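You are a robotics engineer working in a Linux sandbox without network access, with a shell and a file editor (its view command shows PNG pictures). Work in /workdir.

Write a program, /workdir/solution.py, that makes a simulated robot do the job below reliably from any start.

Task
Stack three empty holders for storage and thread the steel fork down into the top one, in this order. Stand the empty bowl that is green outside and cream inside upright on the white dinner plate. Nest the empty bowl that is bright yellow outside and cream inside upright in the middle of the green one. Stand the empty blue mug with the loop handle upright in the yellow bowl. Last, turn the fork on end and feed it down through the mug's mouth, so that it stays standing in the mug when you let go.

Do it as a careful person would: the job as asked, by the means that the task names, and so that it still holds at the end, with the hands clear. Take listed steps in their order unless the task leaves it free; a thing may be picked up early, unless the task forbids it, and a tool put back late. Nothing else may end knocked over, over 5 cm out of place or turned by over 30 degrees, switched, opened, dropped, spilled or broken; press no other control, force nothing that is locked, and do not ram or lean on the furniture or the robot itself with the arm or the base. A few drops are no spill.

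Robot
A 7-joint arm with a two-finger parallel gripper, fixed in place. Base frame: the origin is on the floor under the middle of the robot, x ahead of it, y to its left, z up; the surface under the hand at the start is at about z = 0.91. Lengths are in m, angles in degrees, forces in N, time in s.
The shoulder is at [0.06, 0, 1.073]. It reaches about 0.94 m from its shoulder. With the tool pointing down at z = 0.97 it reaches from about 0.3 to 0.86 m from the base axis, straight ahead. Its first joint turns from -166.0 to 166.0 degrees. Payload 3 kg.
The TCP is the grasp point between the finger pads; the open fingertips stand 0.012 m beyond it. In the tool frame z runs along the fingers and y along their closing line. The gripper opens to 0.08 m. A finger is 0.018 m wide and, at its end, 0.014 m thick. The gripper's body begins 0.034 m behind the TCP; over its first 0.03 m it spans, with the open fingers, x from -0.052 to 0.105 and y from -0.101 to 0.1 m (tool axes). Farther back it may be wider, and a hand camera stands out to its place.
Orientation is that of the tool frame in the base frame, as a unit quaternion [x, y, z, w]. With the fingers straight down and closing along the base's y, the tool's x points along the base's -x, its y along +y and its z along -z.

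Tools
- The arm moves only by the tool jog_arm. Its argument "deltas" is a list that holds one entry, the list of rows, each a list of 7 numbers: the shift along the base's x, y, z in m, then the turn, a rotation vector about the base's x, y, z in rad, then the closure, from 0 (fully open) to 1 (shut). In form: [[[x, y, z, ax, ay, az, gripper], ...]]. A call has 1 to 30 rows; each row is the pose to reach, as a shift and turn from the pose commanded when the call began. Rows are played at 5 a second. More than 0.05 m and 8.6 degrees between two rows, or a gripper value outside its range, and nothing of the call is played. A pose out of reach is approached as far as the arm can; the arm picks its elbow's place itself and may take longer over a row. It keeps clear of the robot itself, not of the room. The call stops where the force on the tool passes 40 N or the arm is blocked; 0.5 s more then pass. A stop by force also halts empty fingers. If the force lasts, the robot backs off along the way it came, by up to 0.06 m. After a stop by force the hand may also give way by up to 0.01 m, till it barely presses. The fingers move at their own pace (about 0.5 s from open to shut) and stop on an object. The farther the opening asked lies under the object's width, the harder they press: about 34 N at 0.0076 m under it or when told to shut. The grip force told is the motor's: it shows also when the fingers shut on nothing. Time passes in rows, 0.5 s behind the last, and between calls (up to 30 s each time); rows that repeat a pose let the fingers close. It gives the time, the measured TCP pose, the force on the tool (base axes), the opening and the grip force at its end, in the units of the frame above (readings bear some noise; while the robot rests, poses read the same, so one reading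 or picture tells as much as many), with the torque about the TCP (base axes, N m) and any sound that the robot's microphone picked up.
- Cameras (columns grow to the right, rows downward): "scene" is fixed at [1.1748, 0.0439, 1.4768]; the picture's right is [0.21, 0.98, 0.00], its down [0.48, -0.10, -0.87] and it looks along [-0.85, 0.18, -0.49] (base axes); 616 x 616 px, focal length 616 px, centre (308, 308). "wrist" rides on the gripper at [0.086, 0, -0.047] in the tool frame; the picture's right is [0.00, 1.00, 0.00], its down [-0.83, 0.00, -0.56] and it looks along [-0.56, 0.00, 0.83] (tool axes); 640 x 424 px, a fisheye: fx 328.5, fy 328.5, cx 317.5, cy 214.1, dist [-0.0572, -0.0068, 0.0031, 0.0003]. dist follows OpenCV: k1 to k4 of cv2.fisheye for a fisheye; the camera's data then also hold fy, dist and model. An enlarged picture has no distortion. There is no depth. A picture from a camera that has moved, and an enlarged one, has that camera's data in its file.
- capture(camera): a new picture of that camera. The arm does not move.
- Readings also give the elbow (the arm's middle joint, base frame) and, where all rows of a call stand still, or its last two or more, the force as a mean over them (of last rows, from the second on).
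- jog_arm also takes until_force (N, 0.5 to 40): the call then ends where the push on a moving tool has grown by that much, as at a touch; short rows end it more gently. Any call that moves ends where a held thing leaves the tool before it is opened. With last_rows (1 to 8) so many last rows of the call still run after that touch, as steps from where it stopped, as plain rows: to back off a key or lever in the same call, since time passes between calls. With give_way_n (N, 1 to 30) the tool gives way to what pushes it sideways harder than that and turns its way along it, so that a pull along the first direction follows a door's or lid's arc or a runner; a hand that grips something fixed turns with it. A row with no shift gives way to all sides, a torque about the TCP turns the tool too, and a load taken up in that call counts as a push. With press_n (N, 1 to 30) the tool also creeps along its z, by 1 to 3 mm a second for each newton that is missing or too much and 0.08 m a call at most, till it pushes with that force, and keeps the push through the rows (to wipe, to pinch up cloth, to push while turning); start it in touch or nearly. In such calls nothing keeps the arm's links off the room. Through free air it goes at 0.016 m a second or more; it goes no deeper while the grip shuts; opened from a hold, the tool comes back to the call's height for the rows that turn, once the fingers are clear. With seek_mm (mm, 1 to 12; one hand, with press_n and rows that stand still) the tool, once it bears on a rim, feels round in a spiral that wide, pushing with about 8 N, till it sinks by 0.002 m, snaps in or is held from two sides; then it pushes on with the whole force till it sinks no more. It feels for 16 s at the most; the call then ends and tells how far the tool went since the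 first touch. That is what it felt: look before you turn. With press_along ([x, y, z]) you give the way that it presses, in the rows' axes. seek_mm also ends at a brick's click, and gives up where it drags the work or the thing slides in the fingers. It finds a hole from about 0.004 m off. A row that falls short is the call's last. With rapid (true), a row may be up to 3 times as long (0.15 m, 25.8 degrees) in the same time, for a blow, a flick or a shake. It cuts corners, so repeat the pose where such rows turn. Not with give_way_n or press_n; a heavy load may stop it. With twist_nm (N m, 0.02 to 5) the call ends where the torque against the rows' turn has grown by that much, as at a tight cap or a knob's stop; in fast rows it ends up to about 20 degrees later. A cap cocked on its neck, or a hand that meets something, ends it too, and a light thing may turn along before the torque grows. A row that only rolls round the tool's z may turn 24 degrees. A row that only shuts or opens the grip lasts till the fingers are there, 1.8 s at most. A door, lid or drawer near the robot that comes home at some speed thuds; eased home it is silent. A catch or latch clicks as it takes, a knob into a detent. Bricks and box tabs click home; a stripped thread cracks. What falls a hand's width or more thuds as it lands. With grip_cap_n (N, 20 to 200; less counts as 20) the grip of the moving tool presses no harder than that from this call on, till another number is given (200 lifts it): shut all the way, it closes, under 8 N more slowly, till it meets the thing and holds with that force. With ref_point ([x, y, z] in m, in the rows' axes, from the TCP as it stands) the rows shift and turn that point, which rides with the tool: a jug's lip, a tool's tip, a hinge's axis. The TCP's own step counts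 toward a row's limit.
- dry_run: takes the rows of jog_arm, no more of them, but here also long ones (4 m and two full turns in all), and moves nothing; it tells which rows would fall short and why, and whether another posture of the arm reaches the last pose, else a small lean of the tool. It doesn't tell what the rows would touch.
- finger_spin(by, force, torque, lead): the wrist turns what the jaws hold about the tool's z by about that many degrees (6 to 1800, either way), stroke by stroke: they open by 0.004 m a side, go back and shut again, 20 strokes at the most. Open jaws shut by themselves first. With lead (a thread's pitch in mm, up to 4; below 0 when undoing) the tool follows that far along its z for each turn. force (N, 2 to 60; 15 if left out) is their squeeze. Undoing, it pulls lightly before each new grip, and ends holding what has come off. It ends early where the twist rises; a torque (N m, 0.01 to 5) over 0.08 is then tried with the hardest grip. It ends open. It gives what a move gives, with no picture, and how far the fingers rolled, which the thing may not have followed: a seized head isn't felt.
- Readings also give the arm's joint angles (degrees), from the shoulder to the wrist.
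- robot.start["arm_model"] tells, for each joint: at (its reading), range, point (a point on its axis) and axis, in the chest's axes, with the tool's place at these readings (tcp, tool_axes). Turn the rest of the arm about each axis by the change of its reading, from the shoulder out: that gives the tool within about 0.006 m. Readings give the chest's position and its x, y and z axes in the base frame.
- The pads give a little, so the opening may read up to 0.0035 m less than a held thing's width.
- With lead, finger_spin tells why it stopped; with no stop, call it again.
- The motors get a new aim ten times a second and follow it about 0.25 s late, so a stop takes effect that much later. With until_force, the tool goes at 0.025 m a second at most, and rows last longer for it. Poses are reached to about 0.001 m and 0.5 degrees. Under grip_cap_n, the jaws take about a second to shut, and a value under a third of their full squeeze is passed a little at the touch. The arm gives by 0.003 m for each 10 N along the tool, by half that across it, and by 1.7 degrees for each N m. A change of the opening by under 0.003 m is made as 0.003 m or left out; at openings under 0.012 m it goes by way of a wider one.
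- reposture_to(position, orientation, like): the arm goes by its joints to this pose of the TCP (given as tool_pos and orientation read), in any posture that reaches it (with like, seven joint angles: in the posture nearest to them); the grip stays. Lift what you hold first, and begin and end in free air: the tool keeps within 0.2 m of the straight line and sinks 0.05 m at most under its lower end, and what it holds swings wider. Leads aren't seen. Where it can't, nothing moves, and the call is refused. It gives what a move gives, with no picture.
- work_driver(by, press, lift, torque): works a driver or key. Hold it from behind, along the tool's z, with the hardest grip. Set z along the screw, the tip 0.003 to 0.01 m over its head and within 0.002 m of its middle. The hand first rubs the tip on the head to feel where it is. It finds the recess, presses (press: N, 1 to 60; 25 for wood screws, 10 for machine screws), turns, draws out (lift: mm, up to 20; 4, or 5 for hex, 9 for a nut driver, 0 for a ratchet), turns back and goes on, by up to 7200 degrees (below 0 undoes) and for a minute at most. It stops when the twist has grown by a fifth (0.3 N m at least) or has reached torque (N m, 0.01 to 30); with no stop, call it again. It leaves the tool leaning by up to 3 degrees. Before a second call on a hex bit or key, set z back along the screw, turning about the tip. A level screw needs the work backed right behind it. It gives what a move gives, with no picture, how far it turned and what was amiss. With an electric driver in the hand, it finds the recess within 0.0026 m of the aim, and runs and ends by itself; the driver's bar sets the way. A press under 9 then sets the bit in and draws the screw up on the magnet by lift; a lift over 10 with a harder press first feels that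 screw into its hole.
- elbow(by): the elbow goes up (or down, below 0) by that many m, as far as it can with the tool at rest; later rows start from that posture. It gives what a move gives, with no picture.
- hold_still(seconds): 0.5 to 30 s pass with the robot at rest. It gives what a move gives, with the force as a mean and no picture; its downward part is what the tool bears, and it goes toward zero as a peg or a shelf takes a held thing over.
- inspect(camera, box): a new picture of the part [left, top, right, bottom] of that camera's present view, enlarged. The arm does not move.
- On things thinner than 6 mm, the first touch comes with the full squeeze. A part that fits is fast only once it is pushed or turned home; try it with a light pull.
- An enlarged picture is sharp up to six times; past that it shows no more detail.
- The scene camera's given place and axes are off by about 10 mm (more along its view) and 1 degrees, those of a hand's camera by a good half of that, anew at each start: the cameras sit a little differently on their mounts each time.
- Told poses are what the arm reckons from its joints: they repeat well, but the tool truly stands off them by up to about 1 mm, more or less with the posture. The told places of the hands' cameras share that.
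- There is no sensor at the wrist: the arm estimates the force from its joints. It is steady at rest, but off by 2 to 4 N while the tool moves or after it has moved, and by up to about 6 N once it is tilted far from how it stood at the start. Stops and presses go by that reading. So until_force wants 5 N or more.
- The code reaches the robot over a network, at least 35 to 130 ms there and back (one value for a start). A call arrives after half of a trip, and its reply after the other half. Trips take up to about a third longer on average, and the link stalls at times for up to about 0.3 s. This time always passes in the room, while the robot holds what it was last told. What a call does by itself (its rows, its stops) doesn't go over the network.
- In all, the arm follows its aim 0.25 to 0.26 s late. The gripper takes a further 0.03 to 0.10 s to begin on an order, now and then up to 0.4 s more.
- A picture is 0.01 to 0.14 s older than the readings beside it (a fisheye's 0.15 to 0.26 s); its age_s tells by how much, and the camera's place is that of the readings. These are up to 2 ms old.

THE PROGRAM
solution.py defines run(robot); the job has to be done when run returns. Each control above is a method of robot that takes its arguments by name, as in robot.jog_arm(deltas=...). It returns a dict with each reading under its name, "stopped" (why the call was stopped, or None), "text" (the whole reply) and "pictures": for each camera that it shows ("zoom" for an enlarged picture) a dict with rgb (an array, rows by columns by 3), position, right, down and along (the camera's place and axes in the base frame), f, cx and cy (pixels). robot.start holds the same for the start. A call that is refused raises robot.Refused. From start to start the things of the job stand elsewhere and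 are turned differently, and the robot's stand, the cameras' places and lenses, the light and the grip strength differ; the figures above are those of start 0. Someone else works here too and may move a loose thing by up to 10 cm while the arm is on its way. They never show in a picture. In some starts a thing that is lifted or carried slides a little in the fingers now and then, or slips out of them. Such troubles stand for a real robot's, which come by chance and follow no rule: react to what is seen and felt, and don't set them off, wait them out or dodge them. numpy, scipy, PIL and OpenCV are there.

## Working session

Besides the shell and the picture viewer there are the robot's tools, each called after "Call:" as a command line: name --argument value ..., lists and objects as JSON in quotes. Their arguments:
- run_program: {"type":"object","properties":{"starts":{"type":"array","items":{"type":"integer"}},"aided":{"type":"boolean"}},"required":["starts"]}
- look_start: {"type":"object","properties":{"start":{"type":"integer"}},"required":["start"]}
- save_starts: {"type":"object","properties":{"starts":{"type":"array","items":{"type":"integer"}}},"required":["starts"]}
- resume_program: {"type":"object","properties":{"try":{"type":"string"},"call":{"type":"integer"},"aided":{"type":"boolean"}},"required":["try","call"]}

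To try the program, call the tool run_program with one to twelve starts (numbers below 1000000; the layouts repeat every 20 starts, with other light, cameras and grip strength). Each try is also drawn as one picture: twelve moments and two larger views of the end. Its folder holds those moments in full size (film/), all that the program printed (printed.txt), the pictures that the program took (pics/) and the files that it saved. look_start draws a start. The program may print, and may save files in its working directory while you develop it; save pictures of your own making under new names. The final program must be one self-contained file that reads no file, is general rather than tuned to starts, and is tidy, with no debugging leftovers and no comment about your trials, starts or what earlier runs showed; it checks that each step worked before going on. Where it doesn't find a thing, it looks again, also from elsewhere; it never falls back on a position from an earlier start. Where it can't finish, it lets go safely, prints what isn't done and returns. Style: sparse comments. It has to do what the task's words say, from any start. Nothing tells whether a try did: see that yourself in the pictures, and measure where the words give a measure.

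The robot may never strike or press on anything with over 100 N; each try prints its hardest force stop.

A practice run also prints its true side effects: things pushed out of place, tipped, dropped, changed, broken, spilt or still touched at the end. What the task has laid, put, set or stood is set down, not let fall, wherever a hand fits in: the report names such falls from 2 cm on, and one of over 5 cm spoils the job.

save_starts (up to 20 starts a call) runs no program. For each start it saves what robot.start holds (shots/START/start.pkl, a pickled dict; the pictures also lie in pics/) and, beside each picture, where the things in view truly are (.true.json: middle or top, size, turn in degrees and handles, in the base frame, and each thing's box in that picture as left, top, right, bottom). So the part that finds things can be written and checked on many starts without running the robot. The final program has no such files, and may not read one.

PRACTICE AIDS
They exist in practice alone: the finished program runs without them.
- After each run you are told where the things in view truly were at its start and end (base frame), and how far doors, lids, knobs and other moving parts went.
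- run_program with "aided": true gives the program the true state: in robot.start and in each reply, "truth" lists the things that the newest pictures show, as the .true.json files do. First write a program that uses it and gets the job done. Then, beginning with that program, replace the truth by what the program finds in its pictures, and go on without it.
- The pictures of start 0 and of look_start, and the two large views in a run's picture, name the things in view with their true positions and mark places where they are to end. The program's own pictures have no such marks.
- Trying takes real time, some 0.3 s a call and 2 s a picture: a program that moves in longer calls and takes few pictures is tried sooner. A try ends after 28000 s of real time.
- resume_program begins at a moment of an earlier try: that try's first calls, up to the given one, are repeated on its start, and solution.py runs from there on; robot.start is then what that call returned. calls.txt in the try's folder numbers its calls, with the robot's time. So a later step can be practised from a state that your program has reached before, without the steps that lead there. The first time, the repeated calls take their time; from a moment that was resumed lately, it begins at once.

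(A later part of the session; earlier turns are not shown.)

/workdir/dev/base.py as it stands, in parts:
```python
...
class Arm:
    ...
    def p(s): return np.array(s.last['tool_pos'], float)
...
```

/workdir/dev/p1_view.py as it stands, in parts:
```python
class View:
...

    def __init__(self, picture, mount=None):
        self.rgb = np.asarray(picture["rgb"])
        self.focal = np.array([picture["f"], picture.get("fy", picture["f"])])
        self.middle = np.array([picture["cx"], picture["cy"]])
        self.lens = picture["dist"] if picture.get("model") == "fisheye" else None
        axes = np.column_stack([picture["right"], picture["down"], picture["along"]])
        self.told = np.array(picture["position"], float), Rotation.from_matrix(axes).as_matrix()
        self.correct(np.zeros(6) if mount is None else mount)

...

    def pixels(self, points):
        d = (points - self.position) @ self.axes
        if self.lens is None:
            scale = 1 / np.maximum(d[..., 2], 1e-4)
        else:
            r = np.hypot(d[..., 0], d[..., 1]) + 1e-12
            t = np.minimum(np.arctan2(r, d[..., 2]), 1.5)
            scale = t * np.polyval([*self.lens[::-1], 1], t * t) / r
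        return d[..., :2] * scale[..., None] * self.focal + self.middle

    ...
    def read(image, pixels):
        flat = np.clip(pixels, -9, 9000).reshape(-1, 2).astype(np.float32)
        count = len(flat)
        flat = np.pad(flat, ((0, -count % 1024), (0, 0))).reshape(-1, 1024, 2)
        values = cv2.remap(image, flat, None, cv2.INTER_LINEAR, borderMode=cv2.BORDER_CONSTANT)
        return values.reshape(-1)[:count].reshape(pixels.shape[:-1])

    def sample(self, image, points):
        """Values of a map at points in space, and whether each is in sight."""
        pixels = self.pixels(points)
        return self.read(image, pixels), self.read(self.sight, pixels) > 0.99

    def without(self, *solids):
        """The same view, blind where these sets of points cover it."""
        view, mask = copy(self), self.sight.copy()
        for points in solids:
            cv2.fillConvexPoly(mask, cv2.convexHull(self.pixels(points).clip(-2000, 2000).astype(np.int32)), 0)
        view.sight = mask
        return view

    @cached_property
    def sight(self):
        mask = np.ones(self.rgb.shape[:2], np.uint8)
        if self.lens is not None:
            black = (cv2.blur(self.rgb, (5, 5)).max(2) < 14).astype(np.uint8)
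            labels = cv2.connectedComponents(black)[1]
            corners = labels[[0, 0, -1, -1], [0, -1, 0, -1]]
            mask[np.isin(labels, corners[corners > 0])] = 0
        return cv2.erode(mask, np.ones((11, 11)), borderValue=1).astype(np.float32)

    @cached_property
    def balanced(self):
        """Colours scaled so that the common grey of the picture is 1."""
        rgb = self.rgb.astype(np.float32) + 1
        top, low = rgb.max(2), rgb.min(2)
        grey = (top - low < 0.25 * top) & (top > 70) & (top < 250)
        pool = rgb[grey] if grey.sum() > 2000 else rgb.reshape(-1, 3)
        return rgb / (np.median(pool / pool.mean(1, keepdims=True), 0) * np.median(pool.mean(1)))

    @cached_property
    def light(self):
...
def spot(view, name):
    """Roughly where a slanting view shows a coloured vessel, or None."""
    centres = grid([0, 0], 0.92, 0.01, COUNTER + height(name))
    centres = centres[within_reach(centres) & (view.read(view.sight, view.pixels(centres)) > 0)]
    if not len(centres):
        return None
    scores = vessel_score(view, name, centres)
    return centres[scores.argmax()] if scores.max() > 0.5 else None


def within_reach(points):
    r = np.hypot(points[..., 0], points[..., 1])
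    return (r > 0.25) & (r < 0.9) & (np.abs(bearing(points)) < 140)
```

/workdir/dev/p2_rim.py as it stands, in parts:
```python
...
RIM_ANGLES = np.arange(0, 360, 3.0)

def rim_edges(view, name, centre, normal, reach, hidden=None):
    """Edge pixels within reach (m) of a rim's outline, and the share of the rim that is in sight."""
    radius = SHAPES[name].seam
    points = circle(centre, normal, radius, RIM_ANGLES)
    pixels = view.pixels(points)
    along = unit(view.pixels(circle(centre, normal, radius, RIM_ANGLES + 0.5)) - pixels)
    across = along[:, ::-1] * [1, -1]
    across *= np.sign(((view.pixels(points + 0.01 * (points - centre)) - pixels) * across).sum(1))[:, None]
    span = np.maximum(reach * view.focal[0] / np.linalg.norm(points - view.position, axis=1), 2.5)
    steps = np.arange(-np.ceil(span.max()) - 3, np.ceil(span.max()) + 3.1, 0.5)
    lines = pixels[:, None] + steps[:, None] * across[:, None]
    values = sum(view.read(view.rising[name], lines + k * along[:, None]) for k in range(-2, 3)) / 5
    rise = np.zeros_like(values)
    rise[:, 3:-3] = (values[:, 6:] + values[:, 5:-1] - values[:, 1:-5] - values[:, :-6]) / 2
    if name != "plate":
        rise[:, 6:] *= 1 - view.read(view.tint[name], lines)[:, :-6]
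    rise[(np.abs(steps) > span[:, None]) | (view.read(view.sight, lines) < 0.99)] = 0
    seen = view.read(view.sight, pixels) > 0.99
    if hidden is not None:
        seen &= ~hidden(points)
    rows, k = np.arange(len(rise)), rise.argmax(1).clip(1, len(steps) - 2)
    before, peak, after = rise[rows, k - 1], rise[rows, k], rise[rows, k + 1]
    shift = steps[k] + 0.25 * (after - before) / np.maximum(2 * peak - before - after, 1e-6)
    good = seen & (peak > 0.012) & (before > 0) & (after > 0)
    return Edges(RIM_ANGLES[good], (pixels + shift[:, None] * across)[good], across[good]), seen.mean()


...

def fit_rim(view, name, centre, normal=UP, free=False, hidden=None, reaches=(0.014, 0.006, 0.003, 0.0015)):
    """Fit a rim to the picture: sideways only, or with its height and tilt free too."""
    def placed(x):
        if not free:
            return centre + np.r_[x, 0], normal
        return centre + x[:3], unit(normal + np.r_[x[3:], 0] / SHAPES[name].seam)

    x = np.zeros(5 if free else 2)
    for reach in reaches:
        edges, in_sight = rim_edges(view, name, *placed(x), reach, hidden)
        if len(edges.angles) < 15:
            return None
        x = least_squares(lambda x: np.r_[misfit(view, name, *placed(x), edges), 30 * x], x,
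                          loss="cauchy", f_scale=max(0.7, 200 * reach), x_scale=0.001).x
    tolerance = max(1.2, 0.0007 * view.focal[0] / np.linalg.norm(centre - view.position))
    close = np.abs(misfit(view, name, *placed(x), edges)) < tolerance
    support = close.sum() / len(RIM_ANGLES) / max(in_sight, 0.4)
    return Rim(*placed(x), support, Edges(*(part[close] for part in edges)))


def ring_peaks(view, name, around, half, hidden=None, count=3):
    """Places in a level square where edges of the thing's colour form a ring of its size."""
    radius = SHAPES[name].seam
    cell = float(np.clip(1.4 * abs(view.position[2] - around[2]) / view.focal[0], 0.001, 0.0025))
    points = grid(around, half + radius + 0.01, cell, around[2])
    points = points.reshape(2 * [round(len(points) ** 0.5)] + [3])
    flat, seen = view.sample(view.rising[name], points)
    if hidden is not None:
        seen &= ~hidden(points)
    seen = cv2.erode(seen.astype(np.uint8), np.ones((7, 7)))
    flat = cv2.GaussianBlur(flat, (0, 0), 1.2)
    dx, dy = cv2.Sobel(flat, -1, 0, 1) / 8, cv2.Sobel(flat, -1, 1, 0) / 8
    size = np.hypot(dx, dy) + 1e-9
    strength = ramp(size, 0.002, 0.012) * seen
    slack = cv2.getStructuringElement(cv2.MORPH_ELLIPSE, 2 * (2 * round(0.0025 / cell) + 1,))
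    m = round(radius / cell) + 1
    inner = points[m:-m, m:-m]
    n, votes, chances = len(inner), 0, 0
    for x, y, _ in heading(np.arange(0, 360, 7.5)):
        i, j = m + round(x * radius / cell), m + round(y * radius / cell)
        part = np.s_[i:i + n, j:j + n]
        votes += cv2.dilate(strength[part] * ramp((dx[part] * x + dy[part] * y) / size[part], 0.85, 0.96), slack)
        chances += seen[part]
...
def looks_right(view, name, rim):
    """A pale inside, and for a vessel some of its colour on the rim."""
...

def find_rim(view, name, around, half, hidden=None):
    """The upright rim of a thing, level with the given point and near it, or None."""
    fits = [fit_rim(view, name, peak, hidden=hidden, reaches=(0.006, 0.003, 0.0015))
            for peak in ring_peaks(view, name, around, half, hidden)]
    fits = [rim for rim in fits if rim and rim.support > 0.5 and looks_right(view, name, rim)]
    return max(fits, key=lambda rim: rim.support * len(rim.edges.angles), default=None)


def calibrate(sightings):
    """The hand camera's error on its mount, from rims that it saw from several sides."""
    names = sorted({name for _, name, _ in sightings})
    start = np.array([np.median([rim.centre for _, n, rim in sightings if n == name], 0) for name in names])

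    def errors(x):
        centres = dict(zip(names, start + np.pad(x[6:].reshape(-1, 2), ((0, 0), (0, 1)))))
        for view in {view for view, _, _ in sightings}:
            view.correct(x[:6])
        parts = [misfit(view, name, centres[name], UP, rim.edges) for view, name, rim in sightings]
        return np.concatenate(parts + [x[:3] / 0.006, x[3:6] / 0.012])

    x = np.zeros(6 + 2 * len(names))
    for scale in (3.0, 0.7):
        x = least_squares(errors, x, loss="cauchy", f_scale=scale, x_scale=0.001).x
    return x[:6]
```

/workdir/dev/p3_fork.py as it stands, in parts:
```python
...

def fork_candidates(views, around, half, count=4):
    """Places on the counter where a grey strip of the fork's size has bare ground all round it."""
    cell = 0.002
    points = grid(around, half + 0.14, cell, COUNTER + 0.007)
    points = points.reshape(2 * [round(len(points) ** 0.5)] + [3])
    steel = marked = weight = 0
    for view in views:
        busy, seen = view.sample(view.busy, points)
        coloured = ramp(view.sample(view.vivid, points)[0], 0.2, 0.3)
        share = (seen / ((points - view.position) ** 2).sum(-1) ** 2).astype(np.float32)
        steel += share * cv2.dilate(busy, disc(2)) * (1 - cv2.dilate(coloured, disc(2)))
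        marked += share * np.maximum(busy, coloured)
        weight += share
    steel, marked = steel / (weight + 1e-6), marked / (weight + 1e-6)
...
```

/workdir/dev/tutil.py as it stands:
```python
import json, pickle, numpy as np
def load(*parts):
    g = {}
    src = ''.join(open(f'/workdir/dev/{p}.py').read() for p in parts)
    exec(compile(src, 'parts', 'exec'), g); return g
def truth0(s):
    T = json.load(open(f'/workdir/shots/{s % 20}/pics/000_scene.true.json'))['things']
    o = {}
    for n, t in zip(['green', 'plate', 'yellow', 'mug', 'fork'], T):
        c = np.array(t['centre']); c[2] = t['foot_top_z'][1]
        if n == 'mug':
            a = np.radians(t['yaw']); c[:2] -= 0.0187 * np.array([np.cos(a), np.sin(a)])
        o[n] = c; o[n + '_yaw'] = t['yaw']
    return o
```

View /tmp/a.png

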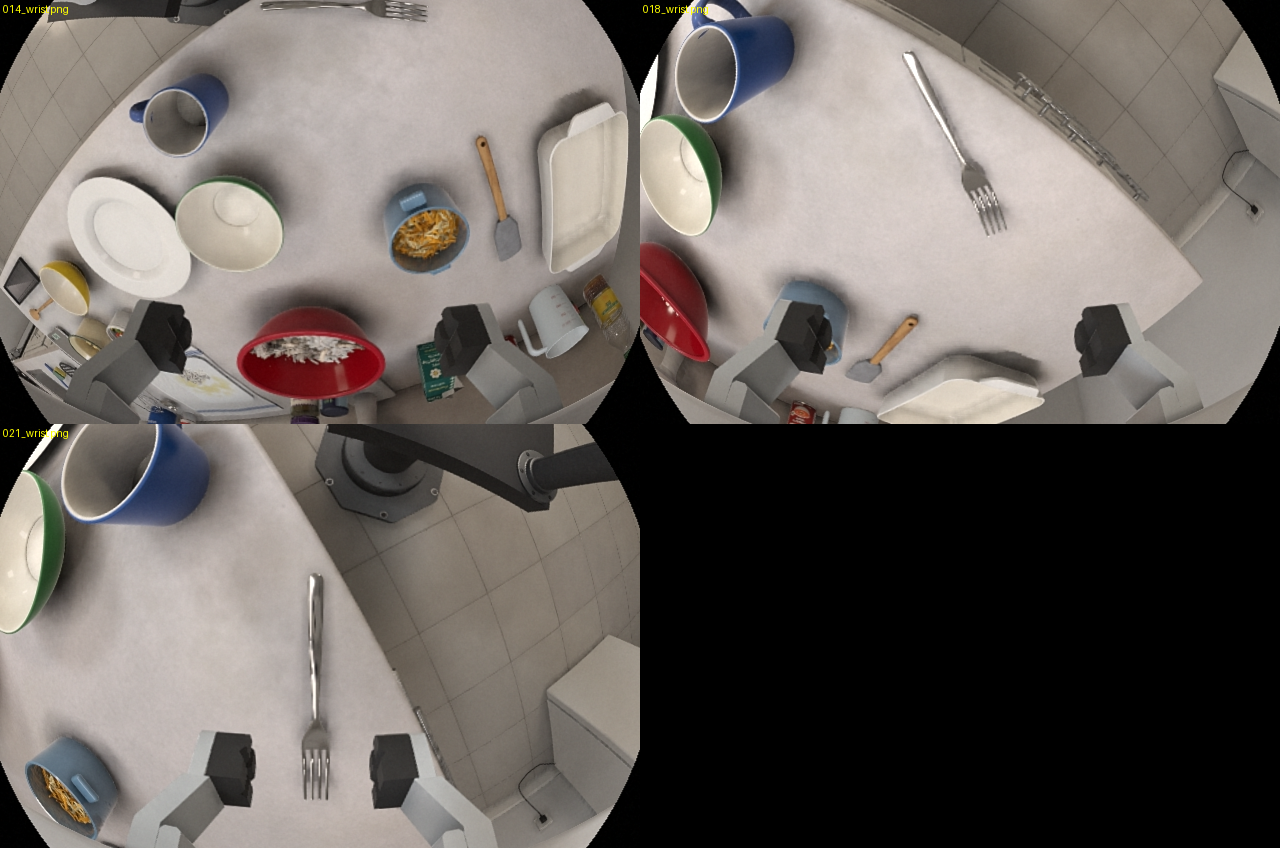

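```bash
cd /workdir && cat > dev/p0_head.py <<'E'
"""Stack two bowls and a mug on the plate, then stand the fork in the mug.

Poses are [x, y, z, yaw, pitch, roll]; yaw is not wrapped, as it goes with the last joint.
"""
from collections import namedtuple
from copy import copy
from functools import cached_property

import cv2
import numpy as np
from scipy.optimize import least_squares
from scipy.spatial.transform import Rotation

UP = np.array([0.0, 0.0, 1.0])
COUNTER = 0.91

# profile: (radius, depth under the rim) down the outside; seam: radius at which the colour begins;
# wall, lean and bite: where, how slanted and how deep the rim is pinched
Shape = namedtuple("Shape", "profile seam wall lean bite")
BOWL = Shape(((0.075, 0), (0.0715, 0.013), (0.066, 0.026), (0.058, 0.038), (0.046, 0.051), (0.031, 0.068)),
             0.0730, 0.0725, 19.0, 0.003)
MUG = Shape(((0.039, 0), (0.039, 0.02), (0.039, 0.04), (0.039, 0.065), (0.039, 0.095)), 0.0378, 0.0368, 0.0, 0.008)
PLATE = Shape(((0.135, 0), (0.075, 0.025)), 0.1345, 0.0, 0.0, 0.0)
SHAPES = {"plate": PLATE, "green": BOWL, "yellow": BOWL, "mug": MUG}
TITLES = {"plate": "plate", "green": "green bowl", "yellow": "yellow bowl", "mug": "mug", "fork": "fork"}

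# rise: from the rim of the lower thing to that of the upper; slack: how far off centre it may stand
Step = namedtuple("Step", "onto rise slack")
STEPS = {"green": Step("plate", 0.049, 0.025), "yellow": Step("green", 0.025, 0.012), "mug": Step("yellow", 0.039, 0.02)}


class Trouble(Exception):
    """A step did not work, but may be tried again."""


def heading(degrees):
    a = np.radians(degrees)
    return np.stack([np.cos(a), np.sin(a), np.zeros_like(a)], -1)


def bearing(p):
    return np.degrees(np.arctan2(p[..., 1], p[..., 0]))


def wrap(degrees):
    return (degrees + 180) % 360 - 180


def unit(v):
    return v / (np.linalg.norm(v, axis=-1, keepdims=True) + 1e-12)


def apart(a, b):
    return np.hypot(a[..., 0] - b[..., 0], a[..., 1] - b[..., 1])


def tilt(normal):
    return np.degrees(np.arccos(np.clip(normal[2], -1, 1)))


def ramp(x, low, high):
    return np.clip((x - low) / (high - low), 0, 1)


def height(name):
    return SHAPES[name].profile[-1][1]


def disc(radius):
    return cv2.getStructuringElement(cv2.MORPH_ELLIPSE, (2 * radius + 1, 2 * radius + 1))


def combinations(*values):
    return np.stack(np.meshgrid(*values, indexing="ij"), -1).reshape(-1, len(values))


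def grid(centre, half, step, z):
    d = np.arange(-half, half + step / 2, step)
    return combinations(centre[0] + d, centre[1] + d, [z]).reshape(len(d), len(d), 3)


def tipping(normal):
    """The least turn that takes the upright to this normal."""
    return Rotation.from_quat([-normal[1], normal[0], 0, 1 + normal[2]]).as_matrix()


def circle(centre, normal, radius, angles):
    return centre + radius * heading(angles) @ tipping(normal).T


def within_reach(points):
    r = np.hypot(points[..., 0], points[..., 1])
    return (r > 0.25) & (r < 0.92) & (np.abs(bearing(points)) < 140)


E
python - <<'E'
s = open('/workdir/dev/p1_view.py').read()
a = s.index('    def __init__'); b = s.index('    def pixels')
s = s[:a] + '''    def __init__(self, picture, mount=(0.0,) * 6, screens=()):
        self.rgb = np.asarray(picture["rgb"])
        self.focal = np.array([picture["f"], picture.get("fy", picture["f"])])
        self.middle = np.array([picture["cx"], picture["cy"]])
        self.lens = picture["dist"] if picture.get("model") == "fisheye" else None
        axes = np.column_stack([picture["right"], picture["down"], picture["along"]])
        self.told = np.array(picture["position"], float), Rotation.from_matrix(axes).as_matrix()
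        self.screens = tuple(screens)
        self.correct(mount)

    def correct(self, mount):
        position, axes = self.told
        self.position = position + axes @ mount[:3]
        self.axes = axes @ Rotation.from_rotvec(mount[3:]).as_matrix()
        self.__dict__.pop("sight", None)

    def without(self, *screens):
        """The same view, blind where these clouds of points cover it."""
        view = copy(self)
        view.screens += screens
        view.__dict__.pop("sight", None)
        return view

''' + s[b:]
a = s.index('    def without(self, *solids)'); b = s.index('    @cached_property\n    def balanced')
s = s[:a] + '''    @cached_property
    def sight(self):
        mask = np.ones(self.rgb.shape[:2], np.uint8)
        if self.lens is not None:
            black = (cv2.blur(self.rgb, (5, 5)).max(2) < 14).astype(np.uint8)
            labels = cv2.connectedComponents(black)[1]
            corners = labels[[0, 0, -1, -1], [0, -1, 0, -1]]
            mask[np.isin(labels, corners[corners > 0])] = 0
        for points in self.screens:
            cv2.fillConvexPoly(mask, cv2.convexHull(self.pixels(points).clip(-2000, 2000).astype(np.int32)), 0)
        return cv2.erode(mask, disc(5), borderValue=1).astype(np.float32)

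''' + s[b:]
s = s[:s.index('def within_reach')].rstrip() + '\n\n\n'
s = s.replace("centres = grid([0, 0], 0.92, 0.01, COUNTER + height(name))", "centres = grid([0, 0], 0.92, 0.01, COUNTER + height(name)).reshape(-1, 3)")
open('/workdir/dev/p1_view.py', 'w').write(s)

s = open('/workdir/dev/p2_rim.py').read()
s = s.replace(", reach, hidden=None)", ", reach)").replace("    if hidden is not None:\n        seen &= ~hidden(points)\n", "")
s = s.replace("free=False, hidden=None, ", "free=False, ").replace(", reach, hidden)", ", reach)").replace("half, hidden=None, count", "half, count")
s = s.replace("    points = points.reshape(2 * [round(len(points) ** 0.5)] + [3])\n", "")
s = s.replace("cv2.getStructuringElement(cv2.MORPH_ELLIPSE, 2 * (2 * round(0.0025 / cell) + 1,))", "disc(round(0.003 / cell))")
a = s.index('def find_rim'); b = s.index('def calibrate')
s = s[:a] + '''def find_rim(view, name, around, half):
    """The rim of a thing near the given point and about level with it, or None."""
    best, best_worth = None, 0
    for peak in ring_peaks(view, name, around, half):
        for free, doubt in ((False, 0.0), (True, 0.15)):
            rim = fit_rim(view, name, peak, free=free, reaches=(0.008, 0.004, 0.002, 0.0015))
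            if rim and rim.support - doubt > 0.45 and abs(rim.centre[2] - around[2]) < 0.025:
                worth = (rim.support - doubt) ** 2 * len(rim.edges.angles) / rim.support
                if worth > best_worth and looks_right(view, name, rim):
                    best, best_worth = rim, worth
    return best


def solid(name, rim):
    """Points all over the outside of a thing."""
    return np.vstack([circle(rim.centre - depth * rim.normal, rim.normal, radius + 0.002, RIM_ANGLES[::4])
                      for radius, depth in SHAPES[name].profile])


def handle_side(views, rim):
    """The level direction in which the mug's handle points."""
    sides = heading(np.arange(0, 360, 4.0))
    loop = np.array([(0.052, 0.016), (0.063, 0.019), (0.071, 0.03), (0.073, 0.042), (0.068, 0.056)])
    points = rim.centre + (sides[:, None] * loop[:, :1] - UP * loop[:, 1:]) @ tipping(rim.normal).T
    blue, looks = 0.2, 0.5
    for view in views:
        tint, seen = view.without(solid("mug", rim)).sample(view.tint["mug"], points)
        blue, looks = blue + tint * seen, looks + seen
    scores = (blue / looks).mean(1)
    return sides[sum(np.roll(scores, k) for k in (-1, 0, 1)).argmax()]


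''' + s[b:]
open('/workdir/dev/p2_rim.py', 'w').write(s)
s = open('/workdir/dev/p3_fork.py').read()
s = s.replace("    points = points.reshape(2 * [round(len(points) ** 0.5)] + [3])\n", "")
open('/workdir/dev/p3_fork.py', 'w').write(s)
E
cat > dev/p4_arm.py <<'E'
DOWN = np.diag([-1.0, 1.0, -1.0])
HAND = np.vstack([combinations([-0.03, 0.03], np.linspace(-0.101, 0.101, 9), [-0.034, -0.07]),
                  combinations([-0.052], [-0.02, 0.02], [-0.055, -0.09]),
                  combinations([0.075, 0.095, 0.112], [-0.015, 0.015], [-0.035, -0.07]),
                  *(circle(-back * UP, UP, 0.06, np.arange(0, 360, 45.0)) for back in (0.12, 0.17))])


def axes_of(poses):
    angles = (poses[..., 3:] * [-1, 1, 1]).reshape(-1, 3)
    return (DOWN @ Rotation.from_euler("ZYX", angles, degrees=True).as_matrix()).reshape(*poses.shape[:-1], 3, 3)


def angles_of(axes, near):
    """Yaw, pitch and roll of these tool axes, with the yaw nearest to the given one."""
    yaw, pitch, roll = Rotation.from_matrix(DOWN @ axes).as_euler("ZYX", degrees=True) * [-1, 1, 1]
    return np.array([near + wrap(yaw - near), pitch, roll])


def pose_with(point, place, angles):
    """The pose with these angles that brings a point of the tool frame to a place."""
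    pose = np.r_[place, angles]
    return shifted(pose, -axes_of(pose) @ point)


def shifted(poses, shift):
    return np.concatenate([poses[..., :3] + shift, poses[..., 3:]], -1)


def drawn_back(poses, distance):
    return shifted(poses, -distance * axes_of(poses)[..., 2])


def at_height(poses, z):
    return shifted(poses, (z - poses[..., 2:3]) * UP)


def between(a, b, share):
    """A pose part of the way from a to b, on an arc round the robot."""
    def blend(p, q):
        return p + (q - p) * share
    poses = a + (b - a) * np.asarray(share)[..., None]
    radius = blend(np.hypot(a[..., 0], a[..., 1]), np.hypot(b[..., 0], b[..., 1]))
    poses[..., :2] = radius[..., None] * heading(blend(bearing(a), bearing(b)))[..., :2]
    return poses


class Arm:
    def __init__(self, robot):
        self.robot, self.closure = robot, 0.0
        model, chest = robot.start["arm_model"], np.array(robot.start["chest position"])
        self.zero, self.limits = np.radians(model["at"]), np.array(model["range"], float)
        self.limits[3, 0] = 30  # the elbow is straight well before its stop
        self.pivots, self.shafts = np.array(model["point"]) + chest, unit(np.array(model["axis"], float))
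        self.tool = np.array(model["tcp"]) + chest, np.array(model["tool_axes"]).T
        joints = robot.start["joint angles"]
        self.note(robot.start, joints[0] + joints[2] - joints[6])

    def note(self, reply, yaw):
        self.position = np.array(reply["tool_pos"], float)
        self.axes = Rotation.from_quat(reply["orientation"]).as_matrix()
        self.pose = np.r_[self.position, angles_of(self.axes, yaw)]
        self.joints = np.radians(reply["joint angles"])
        self.width, self.stopped = reply["gripper_width"], reply.get("stopped")

    def play(self, poses, **options):
        turns = Rotation.from_matrix(axes_of(poses) @ self.axes.T).as_rotvec()
        rows = np.column_stack([poses[:, :3] - self.position, turns, np.full(len(poses), self.closure)])
        self.note(self.robot.jog_arm(deltas=[rows.tolist()], **options), (self.pose[3] + poses[-1, 3]) / 2)

    def move(self, *goals, step=0.03, touch=None):
        """Go through the goals, easing in and out of each; tell whether the last was reached."""
        legs, start = [], self.pose
        for goal in goals:
            fine = between(start, goal, np.linspace(0, 1, 21))
            length = np.linalg.norm(np.diff(fine[:, :3], axis=0), axis=1).max() * 20
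            count = int(max(length / step, np.abs(goal - start)[3:].sum() / 5.4)) + 1
            share = np.arange(1, count + 1) / count
            legs.append(between(start, goal, share if touch else share * share * (3 - 2 * share)))
            start = goal
        path = np.vstack(legs + [start])
        for part in np.array_split(path, -(-len(path) // 30)):
            self.play(part, **({"until_force": touch} if touch else {}))
            if self.stopped or np.linalg.norm(self.position - part[-1, :3]) > 0.006:
                return False
            if np.abs(self.pose - part[-1])[3:].max() > 2.5:
                return False
        return True

    def go(self, *goals, **options):
        if not self.move(*goals, **options):
            raise Trouble(self.stopped or "the arm fell short")

    def grip(self, closure):
        self.closure = closure
        self.play(np.array([self.pose] * 4))

    def to_base(self, points):
        return self.position + points @ self.axes.T

    def to_tool(self, points):
        return (points - self.position) @ self.axes

    def fingers(self):
        tip = combinations([-0.012, 0.012], self.width / 2 + np.array([-0.001, 0.018]), [0.013])
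        root = combinations([-0.014, 0.014], self.width / 2 + np.array([0.0, 0.032]), [-0.036])
        return [self.to_base(np.vstack([tip, root]) * [1, side, 1]) for side in (-1, 1)]

    def forward(self, joints):
        """Tool positions, tool axes and Jacobians for rows of joint angles."""
        axes, origin = np.tile(np.eye(3), (len(joints), 1, 1)), np.zeros((len(joints), 3))
        shafts, pivots = [], []
        for shaft, pivot, angle in zip(self.shafts, self.pivots, (joints - self.zero).T):
            shafts.append(axes @ shaft)
            pivots.append(axes @ pivot + origin)
            axes = axes @ Rotation.from_rotvec(np.outer(angle, shaft)).as_matrix()
            origin = pivots[-1] - axes @ pivot
        position, shafts = axes @ self.tool[0] + origin, np.stack(shafts, 1)
        swings = np.cross(shafts, position[:, None] - np.stack(pivots, 1))
        return position, axes @ self.tool[1], np.concatenate([swings, shafts], 2).transpose(0, 2, 1)

    def strain(self, *legs):
        """For rows of routes, a cost for nearing the joints' limits; 1 or more is out of range."""
        joints, start, worst = np.tile(self.joints, (len(legs[0]), 1)), self.pose, 0
        for goals in legs:
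            for share in (*np.linspace(0, 1, 15)[1:], 1.0, 1.0):
                poses = between(start, goals, share)
                position, axes, jacobian = self.forward(joints)
                turns = Rotation.from_matrix(axes_of(poses) @ axes.transpose(0, 2, 1)).as_rotvec()
                error = np.column_stack([poses[:, :3] - position, turns])
                square = jacobian @ jacobian.transpose(0, 2, 1) + 1e-4 * np.eye(6)
                joints = joints + np.einsum("nij,ni->nj", jacobian, np.linalg.solve(square, error[..., None])[..., 0])
                margins = np.minimum(np.degrees(joints) - self.limits[:, 0], self.limits[:, 1] - np.degrees(joints))
                worst = np.maximum(worst, (np.maximum(1 - margins / 25, 0) ** 2).sum(1))
            worst = np.maximum(worst, 200 * np.linalg.norm(error[:, :3], axis=1))
            start = goals
        return worst


E
cat > dev/t6.py <<'E'
import sys, glob, time; sys.path.insert(0, 'dev')
from tutil import *
globals().update(load('p0_head', 'p1_view', 'p2_rim', 'p3_fork', 'p4_arm'))
class R: pass
GR = [(1, 30, -0.06), (1, 24, -0.065), (-1, 0, -0.05), (-1, -6, -0.05)]
for s in range(20):
    r = R(); r.start = pickle.load(open(f'shots/{s}/start.pkl', 'rb')); a = Arm(r); T = truth0(s)
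    f = T['fork']; b = bearing(f); m = np.r_[T['plate'][:2], 1.048]
    out = f'{s:2d} r {np.hypot(*f[:2]):.2f} rel {wrap(T["fork_yaw"] - b):5.0f} plate r {np.hypot(*m[:2]):.2f} '
    for sg, t, sp in GR:
        yaw = T['fork_yaw'] + (180 if sg > 0 else 0); yaw = b + 45 + wrap(yaw - b - 45)
        g = np.r_[(f + sp * heading(T['fork_yaw']))[:2], 0.925, yaw, t, 0]
        c = a.strain(shifted(g, 0.13 * UP)[None], g[None])[0]
        offs = np.arange(-120, 211, 15.); P = []
        for o in offs:
            y = bearing(m) + o; fw = sg * heading(y)
            P.append(np.r_[m + 0.045 * fw + 0.05 * UP, y, t - sg * 70, 0])
        P = np.array(P); n = len(P); t0 = time.time()
        c2 = a.strain(np.tile(shifted(g, 0.13 * UP), (n, 1)), shifted(P, 0.12 * UP), P)
        c3 = a.strain(np.tile(np.r_[m + 0.15 * UP, bearing(m) + 45, 0, 0], (n, 1)), shifted(P, 0.12 * UP), P)
        out += f'| {c:6.2f} {c2.min():5.2f} '
        if s == 0: print(sg, t, np.round(c3, 1), round(time.time() - t0, 2))
    print(out)
E
python dev/t6.py
```

```text
1 30 [2.7 1.6 0.8 0.3 0.  0.  0.  0.  0.  0.  0.  0.  0.  0.  0.  0.  0.  0.
 0.  0.  0.  0.4 1.4] 0.04
1 24 [2.9 1.8 1.  0.5 0.1 0.  0.  0.  0.  0.  0.  0.  0.  0.  0.  0.  0.  0.
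 0.  0.  0.  0.6 1.7] 0.04
-1 0 [ 0.   0.   0.   0.   0.   0.   0.   0.3  0.9  0.1  0.   0.   0.   0.
  0.   0.   0.   0.   0.   0.   0.6  8.4 14.3] 0.04
-1 -6 [0.  0.  0.  0.  0.  0.  0.  0.  0.2 0.  0.  0.  0.  0.  0.  0.  0.  0.
 0.  0.  0.1 1.9 0.9] 0.04
 0 r 0.57 rel   153 plate r 0.59 |   0.00  0.00 |   0.00  0.00 |   0.00  0.00 |   0.00  0.00 
 1 r 0.74 rel   -51 plate r 0.67 |   0.01  0.01 |   0.01  0.01 |   0.02  0.02 |   0.02  0.02 
 2 r 0.79 rel  -109 plate r 0.55 |  24.47 19.11 |  41.09 27.04 |   9.49  9.49 |  13.27 13.27 
 3 r 0.57 rel  -154 plate r 0.56 |   0.00  0.00 |   0.00  0.00 |   0.67  0.47 |   0.54  0.43 
 4 r 0.61 rel   169 plate r 0.57 |   0.59  0.59 |   0.06  0.06 |   0.00  0.00 |   0.00  0.00 
 5 r 0.69 rel   109 plate r 0.58 |   0.01  0.01 |   0.01  0.01 |   0.00  0.00 |   0.00  0.00 
 6 r 0.62 rel   151 plate r 0.63 |   0.03  0.03 |   0.01  0.01 |   0.00  0.00 |   0.00  0.00 
 7 r 0.53 rel   -15 plate r 0.59 |   0.13  0.08 |   0.11  0.04 |   0.00  0.00 |   0.00  0.00 
 8 r 0.52 rel    26 plate r 0.59 |   2.02  0.31 |   1.96  0.31 |   0.00  0.00 |   0.00  0.00 
 9 r 0.76 rel  -110 plate r 0.68 |  26.03 26.03 |  23.23 15.69 |   1.39  1.39 |   6.24  6.26 
10 r 0.58 rel   -48 plate r 0.60 |   0.01  0.01 |   0.01  0.01 |   0.01  0.01 |   0.01  0.01 
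11 r 0.61 rel   -51 plate r 0.56 |   0.01  0.01 |   0.00  0.00 |   0.00  0.00 |   0.00  0.00 
12 r 0.50 rel   -11 plate r 0.59 |   0.34  0.25 |   0.32  0.16 |   0.00  0.00 |   0.03  0.00 
13 r 0.70 rel   -85 plate r 0.66 |   0.02  0.02 |   0.02  0.02 |   0.49  0.34 |   0.79  0.54 
14 r 0.71 rel  -178 plate r 0.65 |  25.86 20.32 |  35.92 24.41 |   0.01  0.01 |   0.16  0.16 
15 r 0.81 rel    66 plate r 0.66 |   0.15  0.15 |   0.30  0.30 |   0.27  0.27 |   0.09  0.09 
16 r 0.61 rel   -20 plate r 0.62 |   0.01  0.01 |   0.01  0.01 |   0.01  0.01 |   0.02  0.02 
17 r 0.62 rel   -20 plate r 0.67 |   0.01  0.01 |   0.01  0.01 |   0.00  0.00 |   0.00  0.00 
18 r 0.60 rel  -102 plate r 0.62 |   0.00  0.00 |   0.00  0.00 |   1.59  0.96 |   2.27  1.42 
19 r 0.71 rel  -123 plate r 0.56 |  20.80 20.80 |  18.92 18.92 |   2.65  2.56 |   3.03  2.80 
```

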